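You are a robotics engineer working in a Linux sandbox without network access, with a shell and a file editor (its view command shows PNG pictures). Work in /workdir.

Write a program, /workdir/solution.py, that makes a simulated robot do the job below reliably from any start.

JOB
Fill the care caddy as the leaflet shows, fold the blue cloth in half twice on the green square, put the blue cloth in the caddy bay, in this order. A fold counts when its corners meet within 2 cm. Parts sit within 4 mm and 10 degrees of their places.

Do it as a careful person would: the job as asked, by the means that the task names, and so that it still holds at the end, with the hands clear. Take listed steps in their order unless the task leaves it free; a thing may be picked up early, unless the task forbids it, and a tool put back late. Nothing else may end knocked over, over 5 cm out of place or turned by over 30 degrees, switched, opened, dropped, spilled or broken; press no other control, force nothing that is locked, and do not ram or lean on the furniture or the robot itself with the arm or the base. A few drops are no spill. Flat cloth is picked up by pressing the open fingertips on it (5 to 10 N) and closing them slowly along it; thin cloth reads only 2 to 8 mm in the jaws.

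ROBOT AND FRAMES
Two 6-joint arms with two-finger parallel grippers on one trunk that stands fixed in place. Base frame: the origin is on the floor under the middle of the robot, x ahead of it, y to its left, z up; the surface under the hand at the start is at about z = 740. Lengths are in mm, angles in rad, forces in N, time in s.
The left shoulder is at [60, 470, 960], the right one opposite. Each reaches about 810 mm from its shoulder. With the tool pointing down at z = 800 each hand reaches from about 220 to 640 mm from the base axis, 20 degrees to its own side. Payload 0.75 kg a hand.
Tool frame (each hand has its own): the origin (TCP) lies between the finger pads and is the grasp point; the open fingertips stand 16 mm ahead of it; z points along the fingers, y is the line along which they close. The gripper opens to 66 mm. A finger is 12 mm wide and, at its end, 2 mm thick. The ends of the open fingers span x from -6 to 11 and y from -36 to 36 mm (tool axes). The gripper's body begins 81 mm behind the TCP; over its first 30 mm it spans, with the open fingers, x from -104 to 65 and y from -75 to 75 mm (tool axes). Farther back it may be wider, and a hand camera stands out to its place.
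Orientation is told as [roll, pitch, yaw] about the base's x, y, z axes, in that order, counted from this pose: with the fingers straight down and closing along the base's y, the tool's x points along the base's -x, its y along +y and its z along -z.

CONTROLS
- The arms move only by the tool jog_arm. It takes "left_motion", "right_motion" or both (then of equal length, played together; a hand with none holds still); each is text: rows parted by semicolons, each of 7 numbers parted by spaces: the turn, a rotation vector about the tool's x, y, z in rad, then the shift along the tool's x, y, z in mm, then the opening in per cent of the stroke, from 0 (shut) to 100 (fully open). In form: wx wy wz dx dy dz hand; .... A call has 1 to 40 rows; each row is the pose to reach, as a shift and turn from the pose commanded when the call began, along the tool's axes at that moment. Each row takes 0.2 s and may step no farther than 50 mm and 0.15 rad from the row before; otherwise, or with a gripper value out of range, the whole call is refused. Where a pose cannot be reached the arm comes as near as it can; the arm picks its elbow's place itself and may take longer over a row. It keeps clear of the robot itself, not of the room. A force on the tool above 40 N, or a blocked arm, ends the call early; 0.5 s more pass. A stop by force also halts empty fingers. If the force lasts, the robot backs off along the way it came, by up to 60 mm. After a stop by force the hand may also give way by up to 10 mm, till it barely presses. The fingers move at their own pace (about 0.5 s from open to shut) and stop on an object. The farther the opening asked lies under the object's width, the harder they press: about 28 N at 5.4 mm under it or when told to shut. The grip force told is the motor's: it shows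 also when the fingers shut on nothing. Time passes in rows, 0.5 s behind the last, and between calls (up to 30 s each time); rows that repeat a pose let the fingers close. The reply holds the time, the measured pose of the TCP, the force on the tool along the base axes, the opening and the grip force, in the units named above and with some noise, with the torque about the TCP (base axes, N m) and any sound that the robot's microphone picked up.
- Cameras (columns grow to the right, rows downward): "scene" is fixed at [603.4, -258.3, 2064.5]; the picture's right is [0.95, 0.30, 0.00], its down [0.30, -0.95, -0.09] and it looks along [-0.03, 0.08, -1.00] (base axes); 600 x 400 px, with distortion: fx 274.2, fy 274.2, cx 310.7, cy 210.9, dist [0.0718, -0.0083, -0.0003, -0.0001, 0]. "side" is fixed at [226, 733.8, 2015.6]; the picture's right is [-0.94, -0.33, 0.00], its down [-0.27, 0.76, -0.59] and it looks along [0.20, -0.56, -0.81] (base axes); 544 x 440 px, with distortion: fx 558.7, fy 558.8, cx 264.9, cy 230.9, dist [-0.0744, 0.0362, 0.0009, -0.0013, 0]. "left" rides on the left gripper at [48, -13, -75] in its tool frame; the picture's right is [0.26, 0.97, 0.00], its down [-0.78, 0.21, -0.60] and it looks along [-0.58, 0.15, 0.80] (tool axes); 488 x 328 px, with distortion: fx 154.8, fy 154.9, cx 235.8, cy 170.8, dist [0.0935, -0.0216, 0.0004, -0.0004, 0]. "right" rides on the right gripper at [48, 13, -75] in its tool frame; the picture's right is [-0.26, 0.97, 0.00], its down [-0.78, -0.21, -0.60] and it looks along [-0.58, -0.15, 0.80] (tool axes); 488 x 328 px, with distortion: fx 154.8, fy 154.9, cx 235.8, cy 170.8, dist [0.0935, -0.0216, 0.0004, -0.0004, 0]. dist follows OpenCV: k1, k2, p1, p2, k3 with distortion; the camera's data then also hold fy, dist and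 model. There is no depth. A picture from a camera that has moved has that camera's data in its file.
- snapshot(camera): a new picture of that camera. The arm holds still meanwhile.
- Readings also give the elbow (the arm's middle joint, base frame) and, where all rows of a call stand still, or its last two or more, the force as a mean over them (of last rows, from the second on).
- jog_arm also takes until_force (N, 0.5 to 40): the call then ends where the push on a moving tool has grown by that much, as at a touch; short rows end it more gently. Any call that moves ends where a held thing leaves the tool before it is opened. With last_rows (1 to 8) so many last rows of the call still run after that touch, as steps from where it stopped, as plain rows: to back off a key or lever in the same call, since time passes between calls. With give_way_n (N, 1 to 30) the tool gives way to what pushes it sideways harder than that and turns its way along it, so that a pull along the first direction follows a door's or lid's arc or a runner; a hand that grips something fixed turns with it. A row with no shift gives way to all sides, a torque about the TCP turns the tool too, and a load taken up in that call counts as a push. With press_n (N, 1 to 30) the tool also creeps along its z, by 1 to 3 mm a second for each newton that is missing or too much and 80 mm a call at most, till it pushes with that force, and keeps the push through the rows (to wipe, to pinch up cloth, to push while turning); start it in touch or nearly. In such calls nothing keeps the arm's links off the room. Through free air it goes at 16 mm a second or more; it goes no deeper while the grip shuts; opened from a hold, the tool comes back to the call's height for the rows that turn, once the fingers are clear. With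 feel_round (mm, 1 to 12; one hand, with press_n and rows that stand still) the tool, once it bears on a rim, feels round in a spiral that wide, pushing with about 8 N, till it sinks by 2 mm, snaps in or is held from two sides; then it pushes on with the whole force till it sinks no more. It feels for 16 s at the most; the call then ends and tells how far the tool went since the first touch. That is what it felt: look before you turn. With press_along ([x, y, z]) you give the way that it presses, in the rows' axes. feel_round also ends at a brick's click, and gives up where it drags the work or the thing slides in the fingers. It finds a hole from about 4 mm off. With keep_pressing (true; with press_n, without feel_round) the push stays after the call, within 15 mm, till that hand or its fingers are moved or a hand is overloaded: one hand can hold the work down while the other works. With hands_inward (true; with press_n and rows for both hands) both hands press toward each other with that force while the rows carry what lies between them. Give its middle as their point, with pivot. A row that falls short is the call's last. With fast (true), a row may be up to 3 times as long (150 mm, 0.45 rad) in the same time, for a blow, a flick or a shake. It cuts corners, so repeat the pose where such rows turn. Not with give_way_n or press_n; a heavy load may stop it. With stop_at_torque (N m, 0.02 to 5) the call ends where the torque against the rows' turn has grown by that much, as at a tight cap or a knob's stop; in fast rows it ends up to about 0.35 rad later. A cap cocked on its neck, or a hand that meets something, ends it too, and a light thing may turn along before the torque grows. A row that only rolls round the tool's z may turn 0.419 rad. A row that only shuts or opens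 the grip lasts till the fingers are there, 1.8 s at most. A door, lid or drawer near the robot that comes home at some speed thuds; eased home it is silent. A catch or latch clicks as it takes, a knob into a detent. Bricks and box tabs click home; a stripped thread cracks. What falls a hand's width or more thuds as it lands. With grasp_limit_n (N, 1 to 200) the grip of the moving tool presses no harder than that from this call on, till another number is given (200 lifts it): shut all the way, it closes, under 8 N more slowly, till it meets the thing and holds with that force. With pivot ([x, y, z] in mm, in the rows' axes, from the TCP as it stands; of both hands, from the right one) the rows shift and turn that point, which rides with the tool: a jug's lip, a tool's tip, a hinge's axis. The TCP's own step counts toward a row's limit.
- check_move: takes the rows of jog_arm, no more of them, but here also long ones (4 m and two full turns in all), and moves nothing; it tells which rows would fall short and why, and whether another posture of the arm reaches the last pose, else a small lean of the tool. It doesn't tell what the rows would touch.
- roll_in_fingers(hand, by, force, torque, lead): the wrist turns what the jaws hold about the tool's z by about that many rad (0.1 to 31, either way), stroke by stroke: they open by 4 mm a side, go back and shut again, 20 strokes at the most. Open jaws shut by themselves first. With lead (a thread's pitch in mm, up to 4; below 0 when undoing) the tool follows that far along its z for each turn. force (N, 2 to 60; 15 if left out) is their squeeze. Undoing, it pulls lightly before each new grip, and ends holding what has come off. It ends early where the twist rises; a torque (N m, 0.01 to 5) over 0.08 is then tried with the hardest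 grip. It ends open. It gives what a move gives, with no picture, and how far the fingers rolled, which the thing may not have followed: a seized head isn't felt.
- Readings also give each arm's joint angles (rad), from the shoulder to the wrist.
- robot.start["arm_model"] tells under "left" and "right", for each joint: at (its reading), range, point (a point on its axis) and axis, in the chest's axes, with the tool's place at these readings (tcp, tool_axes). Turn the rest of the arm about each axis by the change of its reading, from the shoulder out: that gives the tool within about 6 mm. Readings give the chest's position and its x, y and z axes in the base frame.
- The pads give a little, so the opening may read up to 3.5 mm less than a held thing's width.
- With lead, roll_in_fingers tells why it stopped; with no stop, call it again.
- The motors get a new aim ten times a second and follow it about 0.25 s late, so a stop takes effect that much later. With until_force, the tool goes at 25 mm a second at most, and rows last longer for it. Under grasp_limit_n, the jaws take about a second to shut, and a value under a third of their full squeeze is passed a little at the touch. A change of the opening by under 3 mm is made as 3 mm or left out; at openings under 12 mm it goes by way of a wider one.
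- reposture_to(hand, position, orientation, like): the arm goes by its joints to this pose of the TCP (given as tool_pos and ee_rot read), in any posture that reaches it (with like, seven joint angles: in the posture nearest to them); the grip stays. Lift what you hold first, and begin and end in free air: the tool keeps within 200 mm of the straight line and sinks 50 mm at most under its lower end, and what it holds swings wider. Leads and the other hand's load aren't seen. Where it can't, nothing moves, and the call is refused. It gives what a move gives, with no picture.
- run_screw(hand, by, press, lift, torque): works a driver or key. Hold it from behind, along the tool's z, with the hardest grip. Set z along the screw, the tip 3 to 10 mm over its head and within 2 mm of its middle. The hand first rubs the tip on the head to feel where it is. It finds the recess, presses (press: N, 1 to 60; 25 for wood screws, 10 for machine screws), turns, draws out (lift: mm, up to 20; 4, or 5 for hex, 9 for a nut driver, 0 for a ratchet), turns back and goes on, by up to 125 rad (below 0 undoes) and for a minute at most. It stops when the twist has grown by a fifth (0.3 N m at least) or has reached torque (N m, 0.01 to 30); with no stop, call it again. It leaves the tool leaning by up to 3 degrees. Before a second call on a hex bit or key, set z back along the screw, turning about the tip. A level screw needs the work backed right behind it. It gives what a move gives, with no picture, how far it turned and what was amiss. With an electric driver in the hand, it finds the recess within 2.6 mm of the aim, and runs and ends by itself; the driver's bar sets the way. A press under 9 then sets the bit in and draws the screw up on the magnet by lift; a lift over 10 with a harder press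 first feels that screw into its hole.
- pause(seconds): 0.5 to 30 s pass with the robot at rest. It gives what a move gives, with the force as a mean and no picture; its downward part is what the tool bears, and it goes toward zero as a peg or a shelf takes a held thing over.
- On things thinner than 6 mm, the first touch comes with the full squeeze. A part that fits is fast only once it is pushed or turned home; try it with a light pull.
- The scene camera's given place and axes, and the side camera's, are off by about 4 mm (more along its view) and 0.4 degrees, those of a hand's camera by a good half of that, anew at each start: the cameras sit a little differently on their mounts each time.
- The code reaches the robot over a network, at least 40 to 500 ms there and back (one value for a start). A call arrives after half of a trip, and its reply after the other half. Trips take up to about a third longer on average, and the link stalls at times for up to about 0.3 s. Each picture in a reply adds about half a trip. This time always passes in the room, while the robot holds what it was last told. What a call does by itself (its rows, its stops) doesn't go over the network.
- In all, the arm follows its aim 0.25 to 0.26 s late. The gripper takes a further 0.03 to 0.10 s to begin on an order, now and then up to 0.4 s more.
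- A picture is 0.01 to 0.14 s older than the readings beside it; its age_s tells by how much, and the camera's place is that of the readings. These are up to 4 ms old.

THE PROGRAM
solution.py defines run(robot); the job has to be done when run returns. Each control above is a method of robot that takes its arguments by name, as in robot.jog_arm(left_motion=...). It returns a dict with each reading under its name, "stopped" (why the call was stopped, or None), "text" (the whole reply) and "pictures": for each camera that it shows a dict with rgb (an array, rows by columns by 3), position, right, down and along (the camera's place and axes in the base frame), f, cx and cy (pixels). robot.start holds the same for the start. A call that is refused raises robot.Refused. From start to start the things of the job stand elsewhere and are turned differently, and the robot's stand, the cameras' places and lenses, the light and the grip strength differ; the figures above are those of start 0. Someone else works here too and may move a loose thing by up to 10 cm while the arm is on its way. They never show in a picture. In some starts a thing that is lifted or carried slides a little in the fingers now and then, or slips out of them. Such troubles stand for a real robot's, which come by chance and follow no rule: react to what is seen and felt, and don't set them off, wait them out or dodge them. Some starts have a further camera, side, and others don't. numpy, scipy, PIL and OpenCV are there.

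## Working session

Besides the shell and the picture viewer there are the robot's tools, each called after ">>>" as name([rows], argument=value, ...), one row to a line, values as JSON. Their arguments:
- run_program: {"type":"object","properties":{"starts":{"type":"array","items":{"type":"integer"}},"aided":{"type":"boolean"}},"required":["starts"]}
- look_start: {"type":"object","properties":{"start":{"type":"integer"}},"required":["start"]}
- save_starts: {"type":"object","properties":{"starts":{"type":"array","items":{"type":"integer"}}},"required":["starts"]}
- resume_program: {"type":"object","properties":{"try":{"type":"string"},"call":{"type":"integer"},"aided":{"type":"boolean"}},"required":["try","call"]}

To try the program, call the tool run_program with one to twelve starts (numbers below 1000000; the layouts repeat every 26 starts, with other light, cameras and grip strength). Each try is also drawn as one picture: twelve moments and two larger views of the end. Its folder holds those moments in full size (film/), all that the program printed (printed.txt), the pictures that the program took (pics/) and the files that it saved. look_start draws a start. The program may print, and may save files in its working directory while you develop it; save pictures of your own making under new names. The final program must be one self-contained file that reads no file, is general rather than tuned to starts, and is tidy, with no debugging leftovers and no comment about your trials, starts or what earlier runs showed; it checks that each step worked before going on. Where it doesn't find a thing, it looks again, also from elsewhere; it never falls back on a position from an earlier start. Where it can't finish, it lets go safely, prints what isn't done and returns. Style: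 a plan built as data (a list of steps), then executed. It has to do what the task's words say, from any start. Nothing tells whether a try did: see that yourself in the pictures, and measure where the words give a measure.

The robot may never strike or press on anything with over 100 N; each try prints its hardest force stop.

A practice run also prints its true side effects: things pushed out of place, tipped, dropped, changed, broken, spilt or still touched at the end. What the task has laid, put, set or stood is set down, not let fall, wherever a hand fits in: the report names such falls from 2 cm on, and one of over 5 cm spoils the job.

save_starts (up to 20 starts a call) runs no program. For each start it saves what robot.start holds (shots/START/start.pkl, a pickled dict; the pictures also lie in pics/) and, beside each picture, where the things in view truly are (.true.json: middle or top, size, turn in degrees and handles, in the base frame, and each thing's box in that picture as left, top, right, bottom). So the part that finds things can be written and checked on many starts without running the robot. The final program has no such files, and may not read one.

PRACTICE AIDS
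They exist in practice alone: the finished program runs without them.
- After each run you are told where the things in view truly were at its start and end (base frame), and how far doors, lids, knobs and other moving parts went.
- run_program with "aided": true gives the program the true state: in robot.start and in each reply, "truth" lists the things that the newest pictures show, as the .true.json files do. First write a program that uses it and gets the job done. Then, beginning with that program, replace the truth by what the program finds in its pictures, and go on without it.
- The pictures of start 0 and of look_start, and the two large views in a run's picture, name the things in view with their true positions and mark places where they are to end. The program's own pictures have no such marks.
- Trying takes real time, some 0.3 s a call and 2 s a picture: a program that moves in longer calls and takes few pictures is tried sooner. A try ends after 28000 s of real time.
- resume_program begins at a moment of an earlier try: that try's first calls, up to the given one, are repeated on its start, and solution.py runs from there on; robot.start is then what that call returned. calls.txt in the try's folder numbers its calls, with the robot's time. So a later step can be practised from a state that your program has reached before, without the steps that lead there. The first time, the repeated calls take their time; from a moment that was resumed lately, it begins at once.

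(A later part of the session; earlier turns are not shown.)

```bash
cd /workdir; cat src/30_picture.py src/40_calibration.py
```

```text
# ---------------------------------------------------------------- pictures

def camera_pose(data):
    u, _, vt = np.linalg.svd(np.array([data["right"], data["down"], data["along"]], float).T)
    return pose(data["position"], u @ vt)


def white_of(rgb):
    """How a camera renders the light grey of the table, judged from the pale things in one picture."""
    pixels = rgb.reshape(-1, 3)[::5].astype(np.float32)
    bright, dim = pixels.max(1), pixels.min(1)
    pale = (bright - dim < 0.25 * bright) & (bright < 253)
    if pale.sum() < 200:
        return np.full(3, max(np.percentile(bright, 90), 60), np.float32)
    cast = np.median(pixels[pale & (dim >= np.percentile(dim[pale], 75))], 0)
    return np.float32(cast / cast.mean() * max(np.percentile(dim, 94), 120))


class Picture:
    """A picture with its camera, scaled to make the table white; one from a hand follows its arm's calibration."""

    def __init__(self, data, arm=None):
        self.focal = np.array([data["f"], data.get("fy", data["f"])], float)
        self.centre = np.array([data["cx"], data["cy"]], float) - 0.5
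        self.dist = np.array(data.get("dist", np.zeros(5)), float)
        self.camera = camera_pose(data)
        self.arm = arm
        self.raw = data["rgb"]
        self.size = self.raw.shape[:2]
        if arm:
            self.reading, self.joints, self.width = self.camera @ inverse(arm.told_mount), arm.joints, arm.width
            self.update()
        else:
            self.hidden, self.rgb = np.zeros(self.size, np.uint8), self.raw / white_of(self.raw)

    def update(self):
        self.tool = self.arm.corrected(self.reading, self.joints)
        self.camera = self.tool @ self.arm.true_mount()
        self.hidden, self.rgb = finger_mask(self), self.raw / self.arm.white

    @property
    def eye(self):
        return self.camera[:3, 3]

    def pixels(self, points, camera=None):
        local = apply(inverse(self.camera if camera is None else camera), points)
        depth = np.maximum(local[..., 2], 0.05 * np.hypot(local[..., 0], local[..., 1]) + 1e-6)
        x, y = local[..., 0] / depth, local[..., 1] / depth
        k1, k2, p1, p2, k3 = self.dist
        r2 = np.minimum(x * x + y * y, 3.6)
        gain = 1 + r2 * (k1 + r2 * (k2 + r2 * k3))
        bent = np.stack([x * gain + 2 * p1 * x * y + p2 * (r2 + 2 * x * x),
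                         y * gain + p1 * (r2 + 2 * y * y) + 2 * p2 * x * y], -1)
        return bent * self.focal + self.centre

    def rays(self, pixels):
        flat = (np.asarray(pixels, float).reshape(-1, 2) - self.centre) / self.focal
        flat = cv2.undistortPointsIter(flat[:, None], np.eye(3), self.dist, None, None, (3, 30, 1e-9))[:, 0]
        return unit(np.c_[flat, np.ones(len(flat))] @ self.camera[:3, :3].T)

    def on_plane(self, pixels, z):
        rays = self.rays(pixels)
        return self.eye + rays * (z - self.eye[2]) / np.minimum(rays[:, 2:], -1e-3)

    def sample(self, layer, pixels, outside=0.0):
        flat = pixels.reshape(-1, 2).astype(np.float32)
        count = len(flat)
        flat = np.resize(flat, (count // 1024 + 1, 1024, 2))
        values = cv2.remap(layer, flat, None, cv2.INTER_LINEAR, borderValue=(outside,) * 4)
        return values.reshape(-1, *layer.shape[2:])[:count].reshape(pixels.shape[:-1] + layer.shape[2:])

    def shows(self, pixels):
        return self.sample(self.hidden, pixels, 255) == 0

    def find_edges(self, edges, reach):
        """Look across each expected edge for the place where its colour signal falls off."""
        at = self.pixels(edges.points)
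        along = self.pixels(edges.points + 0.1 * edges.tangents) - at
        across = unit(np.c_[-along[:, 1], along[:, 0]])
        across *= np.sign(np.sum(across * (self.pixels(edges.points + 0.1 * edges.normals) - at), 1))[:, None]
        steps = np.arange(-reach - 1.5, reach + 1.51, 0.25)
        probes = at[:, None] + across[:, None] * steps[:, None]
        signal = np.einsum("nsc,nc->ns", self.sample(self.rgb, probes), edges.colours[:, :3])
        signal = np.maximum(signal + edges.colours[:, 3:], -0.03)
        fall = ndimage.gaussian_filter1d(signal[:, :-8] - signal[:, 8:], 1.5, axis=1)
        steps, rows = steps[4:-4], np.arange(len(at))
        peaks = np.zeros(fall.shape, bool)
        peaks[:, 1:-1] = (fall[:, 1:-1] >= fall[:, :-2]) & (fall[:, 1:-1] > fall[:, 2:])
        best = np.argmax(fall * peaks * np.exp(-0.5 * (steps / reach) ** 2), 1).clip(1, len(steps) - 2)
        before, peak, after = (fall[rows, best + k] for k in (-1, 0, 1))
        offset = steps[best] + 0.25 * np.clip(0.5 * (before - after) / np.minimum(before - 2 * peak + after, -1e-6), -1, 1)
        visible = self.shows(probes[:, ::3]).all(1)
        return EdgeHits(at + across * offset[:, None], across, visible, visible & peaks[rows, best] & (peak > 0.035))


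@dataclass
class Edges:
    """Points on expected edges; each one's colour signal is higher behind its normal than ahead of it."""
    points: np.ndarray
    tangents: np.ndarray
    normals: np.ndarray
    colours: np.ndarray

    @staticmethod
    def of(points, tangents, normals, colour):
        shape = np.shape(points)
        return Edges(*(np.broadcast_to(np.asarray(a, float), shape) for a in (points, tangents, normals)),
                     np.tile(SIGNALS[colour], (shape[0], 1)))

    @staticmethod
    def join(parts):
        return Edges(*(np.vstack(arrays) for arrays in zip(*(vars(part).values() for part in parts))))

    def moved(self, frame):
        axes = frame[:3, :3].T
        return Edges(apply(frame, self.points), self.tangents @ axes, self.normals @ axes, self.colours)

    def only(self, chosen):
        return Edges(*(array[chosen] for array in vars(self).values()))


@dataclass
class EdgeHits:
    pixels: np.ndarray
    across: np.ndarray
    visible: np.ndarray
    found: np.ndarray

    def misses(self, pixels):
        return np.sum((pixels - self.pixels) * self.across, 1)[self.found]


SIGNALS = {                       # weights of red, green, blue and one that make a colour stand out from the table
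    "red": (1.0, -0.6, -0.4, 0), "yellow": (0.5, 0.5, -1.0, 0), "purple": (0.6, -1.1, 0.5, 0),
    "orange": (1.0, 0.0, -1.0, 0), "green": (-1.0, 1.3, -0.3, 0), "blue": (-0.6, -0.4, 1.0, 0),
    "dark": (-0.33, -0.34, -0.33, 1), "light": (0.33, 0.34, 0.33, 0),
}


def signal_of(rgb, colour):
    return rgb @ np.float32(SIGNALS[colour][:3]) + SIGNALS[colour][3]


def rim(centre, radius, colour, count=24):
    around = circle(count)
    return Edges.of(np.asarray(centre) + radius * around, np.cross(UP, around), around, colour)


def rectangle(half_x, half_y, colour, spacing):
    sides = []
    for normal, depth, half in (((1, 0, 0), half_x, half_y), ((-1, 0, 0), half_x, half_y),
                                ((0, 1, 0), half_y, half_x), ((0, -1, 0), half_y, half_x)):
        tangent = np.cross(UP, normal)
        places = np.arange(-half + spacing / 2, half, spacing)[:, None]
        sides.append(Edges.of(depth * np.array(normal) + places * tangent, tangent, normal, colour))
    return Edges.join(sides)


def descend(misses, values, tolerance, rounds=2):
    """Robust least squares for values that are expected within about one of zero."""
    for _ in range(rounds):
        miss = misses(values)
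        if not len(miss):
            break
        slopes = np.array([misses(values + 1e-3 * step) - miss for step in np.eye(len(values))]).T / 1e-3
        weights = 1 / (1 + (miss / (tolerance + np.median(np.abs(miss)))) ** 2) / max(tolerance, 1) ** 2
        normal = slopes.T @ (weights[:, None] * slopes) + np.eye(len(values))
        values = values - np.linalg.solve(normal, slopes.T @ (weights * miss) + values)
    return values


def fit(edges_of, guess, pictures, spread, reaches, axes=np.eye(3)):
    """The pose near the guess at which a thing's edges lie on those in the pictures, and the share that then do.

    edges_of(eye) gives them in its own frame; spread tells how far it may be off along and about the axes (mm, degrees).
    """
    def frame_at(values):
        shift, twist = np.reshape(values * spread, (2, 3)) @ axes.T
        return pose(guess[:3, 3] + shift, turn(np.radians(twist)) @ guess[:3, :3])

    def misses(values):
        frame = frame_at(values)
        return np.concatenate([hits.misses(picture.pixels(apply(frame, points))) for picture, points, hits in terms])

    values = np.zeros(6)
    for reach in reaches:
        terms, frame = [], frame_at(values)
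        for picture in pictures:
            edges = edges_of(apply(inverse(frame), picture.eye))
            terms.append((picture, edges.points, picture.find_edges(edges.moved(frame), reach)))
        values = descend(misses, values, reach / 4)
    visible = sum(hits.visible.sum() for _, _, hits in terms)
    return frame_at(values), np.sum(np.abs(misses(values)) < 0.8) / max(visible, 12)


# ---------------------------------------------------------------- caddy, green square and calibration

CADDY_HALF = (95.0, 150.0)        # in the caddy's frame the bay lies towards -y, the pockets towards +y
HOLES = {"tub": (45.0, 117.8, 23.5), "bottle": (-45.0, 117.8, 17.25),           # x, y, radius
         "red": (60.0, 61.2, 11.25), "yellow": (0.0, 61.2, 11.25), "purple": (-60.0, 61.2, 11.25)}
RING_COLOURS = ("red", "yellow", "purple")
RING_RADIUS = 16.0
BAY_CENTRE, BAY_HALF = np.array([0.0, -55.0, 0.0]), 90.0
SQUARE_HALF = 300.0
SQUARE_EDGES = rectangle(SQUARE_HALF, SQUARE_HALF, "green", 15)


def caddy_edges(eye, holes=HOLES):
    """The caddy's edges in its own frame, without those whose near wall would blur them."""
    parts = []
    for name, (x, y, radius) in ((name, HOLES[name]) for name in holes):
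        if name in RING_COLOURS:
            hole = rim((x, y, 0), radius, name)
            parts += [rim((x, y, 0), RING_RADIUS, name),
                      Edges(hole.points, hole.tangents, -hole.normals, hole.colours)]
        else:
            parts.append(rim((x, y, 0), radius, "dark", 32))
    outline = rectangle(*CADDY_HALF, "dark", 10)
    facing = np.sum((eye - outline.points) * outline.normals, 1) > 0
    return Edges.join(parts + [outline.only(~facing)])


def leaflet_block(caddy):
    """The room behind the caddy, where the leaflet leans."""
    foot = caddy @ pose([CADDY_HALF[0] + 20, -100, TABLE - DECK], turn([0, np.radians(27), 0]))
    return Block(foot @ pose([100, 0, 150]), (100, 380, 150))


def table_grid(x_range, y_range, step, z):
    x, y = np.meshgrid(np.arange(*x_range, step), np.arange(*y_range, step), indexing="ij")
    return np.stack([x, y, np.full(x.shape, z)], -1)


def find_caddy(picture):
    """The caddy's pose from its three coloured rings, with a score, as this picture alone shows it."""
    step = 2.0
    grid = table_grid((200, 900), (-300, 550), step, DECK)
    pixels = picture.pixels(grid)
    rgb = picture.sample(picture.rgb, pixels) * picture.shows(pixels)[..., None]
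    distance = np.hypot(*np.mgrid[-12:13, -12:13]) * step
    on, inside, outside = (np.float32(m / m.sum()) for m in
                           (abs(distance - 13.6) < 2.6, distance < 7, abs(distance - 22) < 2.5))
    dark = np.clip((0.85 - cv2.filter2D(rgb.min(2), -1, outside)) * 4, 0, 1)
    peaks = {}
    for colour in RING_COLOURS:
        signal = signal_of(rgb, colour).clip(0)
        ring, core, surround = (cv2.filter2D(signal, -1, kernel) for kernel in (on, inside, outside))
        score = (ring - np.maximum(core, surround)) * dark
        found = np.argwhere((score == ndimage.maximum_filter(score, 9)) & (score > 0.015))
        peaks[colour] = sorted(((score[i, j], *grid[i, j]) for i, j in found), reverse=True)[:6]
    best = 0.0, None
    for triple in itertools.product(*peaks.values()):
        scores, (red, yellow, purple) = np.array(triple)[:, 0], np.array(triple)[:, 1:]
        score = np.prod(scores) ** (1 / 3)
        if 95 < norm(red - purple) < 150 and norm(yellow - (red + purple) / 2) < 6 and score > best[0]:
            yaw = np.radians(bearing(red - purple))
            centre = yellow - turn([0, 0, yaw]) @ [*HOLES["yellow"][:2], 0]
            best = score, (flat_pose(*centre[:2], yaw, DECK), picture.pixels(np.array([red, yellow, purple])))
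    return best


def find_square(pictures):
    """The green square's pose: where a square of its size covers most green and is rimmed by least."""
    step = 5.0
    grid = table_grid((0, 1200), (-1300, 200), step, TABLE)
    green = np.zeros(grid.shape[:2], np.float32)
    for picture in pictures:
        pixels = picture.pixels(grid)
        rgb = picture.sample(picture.rgb, pixels)
        seen = picture.shows(pixels) & (rgb.max(2) > 0.3) & (signal_of(rgb, "blue") < 0.15)
        green += np.where(signal_of(rgb, "green") > 0.18 * rgb.max(2), 1, -1) * seen
    offsets = np.stack(np.mgrid[-88:89, -88:89], -1) * step
    best = 0.0, None
    for yaw in np.radians(np.arange(-44, 45, 2)):
        kernel = np.float32(np.abs(offsets @ turn([0, 0, yaw])[:2, :2]).max(2) < SQUARE_HALF)
        score = cv2.filter2D(green, -1, kernel / kernel.sum(), borderType=cv2.BORDER_CONSTANT)
        if score.max() > best[0]:
            best = score.max(), flat_pose(*grid.reshape(-1, 3)[score.argmax(), :2], yaw)
    return best[1] if best[0] > 0.4 else None


def find_mount(arm, pictures):
    """Correct the camera's place on the hand by where the open fingers show in its pictures."""
    outlines = []
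    for side in (-1, 1):
        for start, end, normal in (((7.8, 2.8, 16), (17.0, 20.9, -28), (1, 0.5, 0)),
                                   ((-0.7, -0.2, 16), (-16.3, 4.1, -28), (-0.3, -1, 0))):
            points = (np.linspace(start, end, 45)[12:] + [0, pictures[0].width / 2, 0]) * [1, side, 1]
            outlines.append(Edges.of(points, unit(points[1] - points[0]), np.multiply(normal, [1, side, 1]), "dark"))
    blur = copy.copy(pictures[0])
    blur.rgb, blur.hidden, blur.camera = np.mean([p.rgb for p in pictures], 0), 0 * blur.hidden, arm.mount
    hand, _ = fit(lambda eye: Edges.join(outlines), np.eye(4), [blur], (2.5, 2, 4, 0.1, 0.1, 0.1), (12, 8, 5, 3, 2))
    arm.mount = inverse(hand) @ arm.mount


ERROR_SCALE = np.r_[np.radians([2, 1, 1, 5, 3, 3]), 5, 5, 1.0, 0.5, 0.5, 0.5, np.radians([0.25] * 3)]


class Calibration:
    """Finds the errors of both arms' readings together with the places of the caddy and the square."""

    def __init__(self, arms, caddy, square):
        self.arms, self.guesses = arms, (caddy, square)
        self.pictures, self.rings = [], []
        self.values = np.zeros(15 * len(arms) + 6)

    def unpack(self, values):
        errors = {arm: values[15 * k:15 * k + 15] * ERROR_SCALE for k, arm in enumerate(self.arms)}
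        marks = [guess @ flat_pose(15 * x, 15 * y, 0.04 * yaw, 0)
                 for guess, (x, y, yaw) in zip(self.guesses, values[-6:].reshape(2, 3))]
        return errors, marks

    def add(self, picture):
        """Take in a picture; its rings, where they show, give the first rough correction."""
        picture.update()
        self.pictures.append(picture)
        score, found = find_caddy(picture)
        if score > 0.06 and norm(found[0][:3, 3] - self.guesses[0][:3, 3]) < 120:
            centres = [[*HOLES[colour][:2], 0] for colour in RING_COLOURS]
            self.rings.append((picture, 0, centres, lambda at: 3 * (at - found[1]).ravel()))
            self.solve(self.rings, 3.0)

    def refine(self, reaches=(30, 20, 14, 10, 7, 5, 3.5, 2.5, 1.5)):
        """Fit the edges from coarse to fine; returns for each arm the share of visible edge points that fit."""
        for reach in reaches:
            terms, fitting = [], {arm: [] for arm in self.arms}
            for picture in self.pictures:
                caddy, square = self.unpack(self.values)[1]
                marks = [(1, square, SQUARE_EDGES)]
                if reach < 15:
                    marks.append((0, caddy, caddy_edges(apply(inverse(caddy), picture.eye), HOLES if reach < 6 else ())))
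                for index, mark, edges in marks:
                    edges = edges.only(np.linalg.norm(apply(mark, edges.points) - picture.eye, axis=1) < 650)
                    if len(edges.points):
                        hits = picture.find_edges(edges.moved(mark), reach)
                        terms.append((picture, index, edges.points, hits.misses))
                        good = np.sum(np.abs(hits.misses(picture.pixels(apply(mark, edges.points)))) < 0.8)
                        fitting[picture.arm].append((good, hits.visible.sum()))
            self.solve(terms + self.rings * (reach > 3), reach / 4, rounds=2)
        return {arm: good / max(visible, 1) for arm in self.arms for good, visible in [np.sum(fitting[arm], 0)]}

    def balance(self):
        """Take each camera's white from the table beside the caddy."""
        points = apply(self.caddy, table_grid((-220, -110), (-120, 150), 8, TABLE - DECK).reshape(-1, 3))
        for arm in self.arms:
            seen = np.vstack([p.sample(p.raw, p.pixels(points))[p.shows(p.pixels(points))]
                              for p in self.pictures if p.arm is arm]).astype(np.float32)
            if len(seen) > 200:
                arm.white = np.median(seen[seen.min(1) >= np.percentile(seen.min(1), 50)], 0)
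        for picture in self.pictures:
            picture.update()

    def solve(self, terms, tolerance, rounds=3):
        def misses(values):
            errors, marks = self.unpack(values)
            cameras = {p: p.arm.corrected(p.reading, p.joints, errors[p.arm]) @ p.arm.true_mount(errors[p.arm])
                       for p in {term[0] for term in terms}}
            return np.concatenate([measure(picture.pixels(apply(marks[index], points), cameras[picture]))
                                   for picture, index, points, measure in terms])

        self.values = descend(misses, self.values, tolerance, rounds)
        errors, (self.caddy, self.square) = self.unpack(self.values)
        for arm in self.arms:
            arm.errors = errors[arm]
        for picture in self.pictures:
            picture.update()


TRAVEL = TABLE + 170              # at this height of the tool everything on the table is passed over


def views(arm, target, blocks, spins, gazes, heights):
    """Poses from which the hand's camera looks down on the target, gaze degrees beside the tool's axis."""
    for swing, tilt, spin, gaze, height in itertools.product((-25, 0, 25), (-20, -5, 10, 25, 40), spins, gazes, heights):
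        tool = tool_pose((0, 0, 0), arm.heading_to(target) + swing, tilt, spin)
        sight = tool[:3, :3] @ turn([0, -np.radians(gaze), 0])[:, 2]
        eye = apply(tool, arm.mount[:3, 3])
        tool = shifted(tool, target - (target[2] - height - eye[2]) / min(sight[2], -0.01) * sight - eye)
        joints = arm.joints_for(tool)
        if (sight[2] < -0.6 and tool[0, 3] > 290 and arm.slack(tool) > 5 and abs(joints[3]) < 1.25
                and clearance(apply(tool, np.vstack([HAND_POINTS, [0, 0, FINGERTIP]])), blocks) > 45):
            yield tool, joints, sight


def unlike_views(arm, target, count, blocks):
    """Some views of the target from postures as unlike as can be."""
    options = [(joints * [4, 2, 2, 2, 1.5, 1], tool) for tool, joints, _ in
               views(arm, target, blocks, range(-120, 121, 30), (5, 28), (TRAVEL, TRAVEL + 70))]
    chosen = sorted(options, key=lambda option: abs(option[0][3]) + abs(option[0][5]))[:1]
    while 0 < len(chosen) < min(count, len(options)):
        chosen.append(max(options, key=lambda option: min(norm(option[0] - c[0]) for c in chosen)))
    return [tool for _, tool in sorted(chosen, key=lambda option: option[0][5])]


def best_view(arm, target, blocks, height=TRAVEL + 30, sight=(0.2, 0, -1), gazes=(15,)):
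    """The view of the target that comes nearest to the wanted line of sight, if there is any."""
    options = [(np.degrees(np.arccos(min(has @ unit(sight), 1))) + 8 * abs(joints[3]) + 5 * abs(joints[5]), tool)
               for tool, joints, has in views(arm, target, blocks, range(-90, 91, 30), gazes, (height,))]
    return min(options, key=lambda option: option[0])[1] if options else None


def park(arm):
    """Lift the hand and take it aside, out of the other's way."""
    rise(arm)
    heading = 0 if arm.name == "left" else -25
    arm.swing(tool_pose(arm.shoulder + 290 * level(heading) + [0, 0, 40], heading))


def rise(arm, height=TRAVEL):
    if arm.tool[2, 3] < height - 15:
        arm.lift(height)


def calibrate(robot, left, right):
    """Look at the caddy and the square from many sides until the arms' errors are known."""
    pictures = [Picture(data, {"left": left, "right": right}.get(name))
                for name, data in robot.start["pictures"].items()]
    park(right)
    caddy = square = None
    for y in (200, 50, 350, -50, None):
        score, found = max(map(find_caddy, pictures), key=lambda result: result[0])
        caddy = found[0] if score > 0.08 else None
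        square = find_square(pictures)
        if y is None or (caddy is not None and square is not None):
            break
        left.swing(tool_pose([380, y, TRAVEL + 70], -20))
        pictures += [left.look(), right.look(), Picture(robot.snapshot(camera="scene")["pictures"]["scene"])]
    if caddy is None or square is None:
        raise Trouble("the caddy or the green square is not to be seen")
    calibration = Calibration((left, right), caddy, square)
    holes = apply(caddy, [0, 80, 0])
    corners = sorted(apply(square, [(x, y, 0) for x in (-260, 260) for y in (-260, 260)]),
                     key=lambda corner: corner[0])[:2]
    for arm, targets in ((left, [(holes, 7)]), (right, [(apply(caddy, [0, 20, 0]), 4)] + [(corner, 3) for corner in corners])):
        pictures = []
        for target, count in targets:
            for tool in unlike_views(arm, target, count, ROBOT_BLOCKS + [leaflet_block(caddy)]):
                arm.swing(tool)
                pictures.append(arm.look())
        park(arm)
        find_mount(arm, pictures)
        for picture in pictures:
            calibration.add(picture)
    calibration.balance()
    shares = calibration.refine()
    print(f" calibrated on {len(calibration.pictures)} pictures;",
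          ", ".join(f"{share:.0%} of the {arm.name} camera's edges fit" for arm, share in shares.items()))
    calibration.rings = []
    return calibration
```

```bash
cd /workdir; cat src/50_parts.py src/55_bench.py
```

```text
# ---------------------------------------------------------------- the parts and how they are found

HUES = {"red": (2, 12), "orange": (34, 8), "yellow": (46, 7), "green": (143, 18), "purple": (266, 18),
        "blue": (213, 16)}        # middle and spread, in degrees


def likeness(rgb, colour):
    """How surely each pixel has this colour, from 0 to 1."""
    hue, saturation, value = np.moveaxis(cv2.cvtColor(np.float32(rgb), cv2.COLOR_RGB2HSV), -1, 0)
    if colour == "dark":
        return np.clip((0.6 - value) * 5, 0, 1) * np.clip((0.45 - saturation) * 5, 0, 1)
    middle, spread = HUES[colour]
    return np.exp(-0.5 * (((hue - middle + 180) % 360 - 180) / spread) ** 2) * np.clip((saturation - 0.2) * 5, 0, 1)


@dataclass(eq=False)
class Part:
    """A round thing; its frame has its origin in its foot and z along its axis."""
    name: str
    profile: list                 # from the foot's middle on: radius, height, colour of the face up to there
    marks: list                   # heights on the axis with the colour that shows there
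    bodies: list                  # the cylinders that enclose it: radius, height
    grip: float                   # the height at which it is held
    pose: np.ndarray = None
    home: bool = False

    @property
    def radius(self):
        return self.bodies[0][0]

    @property
    def height(self):
        return self.bodies[-1][1]

    @property
    def upright(self):
        return self.pose[2, 2] > 0.8

    def middle(self, frame=None):
        return apply(self.pose if frame is None else frame, UP * self.grip)

    def blocks(self, frame=None):
        frame = self.pose if frame is None else frame
        return [Block(frame @ pose(UP * height / 2), (radius, height / 2), round=True) for radius, height in self.bodies]

    def edges(self, eye):
        """The outlines of its coloured faces as seen from this point of its frame."""
        corners = np.array([(0, 0)] + [step[:2] for step in self.profile], float)
        colours = [step[2] for step in self.profile]
        slopes = unit(np.diff(corners, axis=0))
        around, found = circle(28), []

        def at(direction, section):
            return section[0] * direction + section[1] * UP

        def facing(k):
            return np.sum(unit(eye - at(around, corners[k])) * at(around, (slopes[k, 1], -slopes[k, 0])), 1)

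        for k, colour in enumerate(colours):
            if colour is None:
                continue
            for other, corner, sign in ((k - 1, k, -1), (k + 1, k + 1, 1)):
                if 0 <= other < len(colours):
                    rim_points = Edges.of(at(around, corners[corner]), np.cross(UP, around), sign * at(around, slopes[k]), colour)
                    found.append(rim_points.only((facing(k) > 0) & (facing(other) <= 0) if colours[other] == colour else
                                                 facing(k) > 0.2))
            (radius, height), (outward, upward) = corners[k], slopes[k]
            across = upward * np.hypot(*eye[:2])
            towards = radius * upward + (eye[2] - height) * outward
            if abs(towards) < 0.9 * abs(across):
                for side in (-1, 1):
                    direction = level(bearing(eye) + side * np.degrees(np.arccos(towards / across)))
                    count = int(norm(corners[k + 1] - corners[k]) / 2.5)
                    points = np.linspace(at(direction, corners[k]), at(direction, corners[k + 1]), count + 2)[1:-1]
                    found.append(Edges.of(points, at(direction, slopes[k]), at(direction, (upward, -outward)), colour))
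        return Edges.join(found)


def make_parts():
    parts = [
        Part("tub", [(22.2, 0, None), (22.2, 17, None), (22.2, 36, "green"), (22.2, 46.4, None), (17.9, 46.4, None),
                     (0, 46.4, "orange")], [(25, "green"), (46, "orange")], [(22, 48)], 38),
        Part("lid", [(23.9, 0.5, "green"), (23.9, 13, "green"), (0, 13, "green")], [(7, "green")], [(24, 13)], 6.5),
        Part("bottle", [(15.9, 0, "orange"), (15.9, 19.7, "orange"), (15.9, 47, None), (15.9, 54.3, "orange"),
                        (5.8, 69.2, "orange"), (0, 69.2, None)], [(8, "orange"), (58, "orange")], [(16, 66), (7, 90)], 45),
        Part("cap", [(9, 0, "dark"), (9, 21, "dark"), (6.5, 25, "dark"), (0, 25, "dark")],
             [(6, "dark"), (19, "dark")], [(9, 25)], 13)]
    parts += [Part(colour, [(9.8, 0, colour), (9.8, 49.4, colour), (4.6, 54.3, colour), (0, 54.3, colour)],
                   [(10, colour), (27, colour), (44, colour)], [(10, 54), (bristles, 107)], 45)
              for colour, bristles in zip(RING_COLOURS, (8.5, 6.5, 4.5))]
    return {part.name: part for part in parts}


def lying_pose(part, heading):
    return pose(UP * part.radius, turn([0, 0, np.radians(heading)]) @ turn([0, np.pi / 2, 0]))


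def resting_spread(frame, across=8.0):
    """How far a thing that stands or lies on something may be off a guess."""
    return (across, across, 1.5, 0.7, 0.7, 0.0) if frame[2, 2] > 0.8 else (across, across, 1.5, 1.5, 1.5, 15.0)


def candidates(part, pictures, grid, count=5):
    """The poses on the grid at which the part's colours show on its axis and not beside it."""
    step, slices = grid[1, 0, 0] - grid[0, 0, 0], {}

    def seen(colour, point):
        height = round(point[2])
        if (colour, height) not in slices:
            total, views = 0, 0
            for picture in pictures:
                pixels = picture.pixels(grid + UP * height)
                weight = picture.shows(pixels) / np.sum((grid - picture.eye) ** 2, -1) * 300 ** 2
                total, views = total + weight * picture.sample(likeness(picture.rgb, colour), pixels), views + weight
            slices[colour, height] = ndimage.gaussian_filter(total / (views + 0.2), part.radius / 3 / step)
        return np.roll(slices[colour, height], -np.round(point[:2] / step).astype(int), (0, 1))

    found = []
    for frames in ([np.eye(4)], [lying_pose(part, heading) for heading in range(0, 360, 20)]):
        frames = [shifted(frame, -part.middle(frame) * [1, 1, 0]) for frame in frames]
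        scores = []
        for frame in frames:
            beside = [way for way in circle(8) @ frame[:3, :3].T if abs(way[2]) < 0.1]
            scores.append(np.mean([seen(colour, mark) - np.mean([seen(colour, mark + (part.radius + 8) * way) for way in beside], 0)
                                   for height, colour in part.marks for mark in [apply(frame, UP * height)]], 0))
        best, which = np.max(scores, 0), np.argmax(scores, 0)
        peaks = np.argwhere((best == ndimage.maximum_filter(best, int(25 / step))) & (best > max(0.06, 0.3 * best.max())))
        for i, j in sorted(peaks, key=lambda peak: -best[tuple(peak)])[:count]:
            found.append(shifted(frames[which[i, j]], grid[i, j]))
    return found


def agreement(part, frame, pictures):
    """The share of the part's outline that shows as an edge with its colour just inside and another just outside."""
    fitting = visible = 0
    for picture in pictures:
        edges = part.edges(apply(inverse(frame), picture.eye)).moved(frame)
        if not len(edges.points):
            continue
        hits, at = picture.find_edges(edges, 1.5), picture.pixels(edges.points)
        sides = picture.sample(picture.rgb, np.array([at - 1.5 * hits.across, at + 2.5 * hits.across]))
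        inside, outside = sum(likeness(sides, colour) * np.all(edges.colours == SIGNALS[colour], 1)
                              for colour in {step[2] for step in part.profile if step[2]})
        close = np.abs(np.sum((at - hits.pixels) * hits.across, 1)) < 1.0
        weight = (200 / max(norm(picture.eye - frame[:3, 3]), 200)) ** 2
        fitting += weight * np.sum(hits.found * close * np.clip(2 * (inside - outside), 0, 1))
        visible += weight * hits.visible.sum()
    return fitting / max(visible, 12)


def end_for_end(part, frame):
    """A lying part's pose with its coloured length turned round."""
    middle = np.mean([height for height, _ in part.marks])
    return frame @ pose(2 * middle * UP, np.diag([1.0, -1.0, -1.0]))


def right_way_round(part, frame, pictures):
    """From -1 to 1, how surely a lying cap's black mouth or a brush's bristles are at the end where the pose has them."""
    votes = 0.0
    for picture, (sign, way) in itertools.product(pictures, ((1, frame), (-1, end_for_end(part, frame)))):
        if part.name == "cap":
            facing = unit(way[:3, 3] - picture.eye) @ way[:3, 2]
            patches = picture.pixels(apply(way, np.vstack([2 * circle(8), 4.5 * circle(8)])[:, None] + 1.5 * circle(4)))
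            body = picture.pixels(apply(way, 4 * circle(4)[:, None] + np.arange(8, 21, 2)[:, None] * UP))
            if facing > 0.35 and picture.shows(patches).all() and picture.shows(body).all():
                darkest = picture.sample(picture.rgb, patches).mean((1, 2)).min() / np.median(picture.sample(picture.rgb, body))
                votes += sign * 3 * (facing - 0.25) * np.clip((0.45 - darkest) * 6, -0.7, 1)
        elif part.name in RING_COLOURS:
            axis = apply(way, np.arange(76, 102, 3)[:, None] * UP)
            aside = 13 * unit(np.cross(axis - picture.eye, way[:3, 2]))
            pixels = picture.pixels(np.array([axis, axis + aside, axis - aside]))
            if picture.shows(pixels).all():
                on, *beside = picture.sample(picture.rgb, pixels)
                votes += sign * 2 * np.median(np.min(np.linalg.norm(beside - on, axis=-1), 0))
    return float(np.clip(votes, -1, 1))


def search(part, pictures, grid):
    """The part's possible poses in these pictures with their scores, the best first."""
    results = []
    for guess in candidates(part, pictures, grid):
        pair = []
        for frame in [guess] if guess[2, 2] > 0.5 else [guess, end_for_end(part, guess)]:
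            frame, _ = fit(part.edges, frame, pictures, resting_spread(frame), (5, 4, 3, 2, 1.5))
            score = agreement(part, frame, pictures)
            pair.append((score + 0.3 * (frame[2, 2] < 0.5) * right_way_round(part, frame, pictures), score, frame))
        results.append(max(pair, key=lambda option: option[0])[1:])
    return sorted(results, key=lambda result: -result[0] - 0.1 * (result[1][2, 2] > 0.5 and part.name != "cap"))


# ---------------------------------------------------------------- what is known about the bench

SEATS = {"lid": ("tub", 40.0), "cap": ("bottle", 70.0)}      # what they go on, and the height of their foot on it
LEAST_SCORE = {"cap": 0.68, "tub": 0.33, "bottle": 0.36}     # the agreement from which a part counts as found


class Bench:
    """The arms and the things on the table, as last seen."""

    def __init__(self, robot):
        self.robot = robot
        self.left, self.right = self.arms = Arm(robot, "left"), Arm(robot, "right")
        self.parts = make_parts()
        self.caddy = self.square = self.leaflet = self.busy = None

    def calibrate(self):
        calibration = calibrate(self.robot, self.left, self.right)
        self.caddy, self.square = calibration.caddy, calibration.square
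        self.leaflet = leaflet_block(self.caddy)

    def use(self, arm):
        """Give the table to this arm."""
        if self.busy not in (None, arm):
            park(self.busy)
        self.busy = arm

    def goal(self, part):
        """The pose in which the leaflet shows the part."""
        if part.name in SEATS:
            seat, height = SEATS[part.name]
            return pose(apply(self.parts[seat].pose, height * UP))
        return self.caddy @ pose([*HOLES[part.name][:2], FLOOR - DECK])

    def sight_caddy(self, picture):
        """The caddy's pose as this picture shows it; what is in the caddy is kept in step with it."""
        seen, share = fit(caddy_edges, self.caddy, [picture], (3, 3, 2, 0.3, 0.3, 0.7), (5, 3.5, 2.5, 1.5))
        print("   caddy %.2f" % share, (seen - self.caddy)[:3, 3], np.degrees(turn_vector(seen @ inverse(self.caddy))))
        if share < 0.25:
            return self.caddy
        change = flat_pose(*seen[:2, 3], np.radians(bearing(seen[:3, 0])), DECK) @ inverse(self.caddy)
        self.caddy = change @ self.caddy
        for part in self.parts.values():
            part.pose = change @ part.pose if part.home else part.pose
        return seen

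    def loose(self):
        return [part for part in self.parts.values() if not part.home]

    def fixtures(self):
        return ROBOT_BLOCKS + [self.leaflet, Block(self.caddy @ pose(-10 * UP), (*CADDY_HALF, 10))]

    def blocks(self, *without):
        return self.fixtures() + [block for part in self.parts.values()
                                  if part.pose is not None and part not in without for block in part.blocks()]

    def grid(self):
        """Where loose parts are looked for."""
        x, y = self.caddy[:2, 3]
        return table_grid((x - 252, x + 130), (y - 560, y + 190), 3, TABLE)

    def view(self, arm, target, **options):
        """A picture of the target, if this arm can get one."""
        tool = best_view(arm, target, self.fixtures(), **options)
        if tool is None:
            return []
        self.use(arm)
        rise(arm)
        arm.opening = STROKE
        arm.swing(tool)
        return [arm.look()]

    def find(self, part, pictures):
        """The part's pose on the table, if these pictures show it where nothing else is."""
        others = [block for other in self.parts.values() if other is not part and other.home for block in other.blocks()]
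        for score, frame in search(part, pictures, self.grid()):
            if score > LEAST_SCORE.get(part.name, 0.5) and clearance(part.middle(frame), self.fixtures() + others) > 0:
                return frame
        return None

    def survey(self, wanted):
        """Find the loose parts anew; look on from elsewhere while the wanted one does not show."""
        rounds = (((-150, -340), (-150, -220), (-150, -100), (-150, 10), (-150, 110)),
                  ((-60, -430), (-70, -280), (-80, -140), (-190, -40), (-190, 70)))
        pictures = []
        for part in self.loose():
            part.pose = None
        for spots, height, lean in zip(rounds, (TRAVEL + 85, TRAVEL + 20), (0.3, 0.1)):
            for x, y in spots:
                spot = apply(self.caddy, [x, y, TABLE - DECK])
                pictures += self.view(self.right if spot[1] < -30 else self.left, spot,
                                      height=height, sight=(lean, 0, -1), gazes=(8,))
            for part in self.loose():
                part.pose = self.find(part, pictures)
            if wanted.pose is not None:
                break
        for part in self.loose():
            if part.pose is not None and not part.upright:
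                self.orient(part, pictures)

    def orient(self, part, pictures):
        """Make sure which end of a lying part is which, from views along its axis if need be."""
        for arm, end in itertools.product(sorted(self.arms, key=lambda arm: arm.sign * part.pose[1, 3]), (-1, 1)):
            if abs(right_way_round(part, part.pose, pictures)) > 0.6:
                break
            sight = end * part.pose[:3, 2] * (1.1 if part.name == "cap" else 0.3) - UP
            pictures = pictures + self.view(arm, part.middle(), height=TRAVEL - 20, sight=sight, gazes=(5, 20, 35))
            part.pose, _ = fit(part.edges, part.pose, pictures[-1:], resting_spread(part.pose, 3), (4, 2.5, 1.5))
        if right_way_round(part, part.pose, pictures) < 0:
            part.pose = end_for_end(part, part.pose)
```

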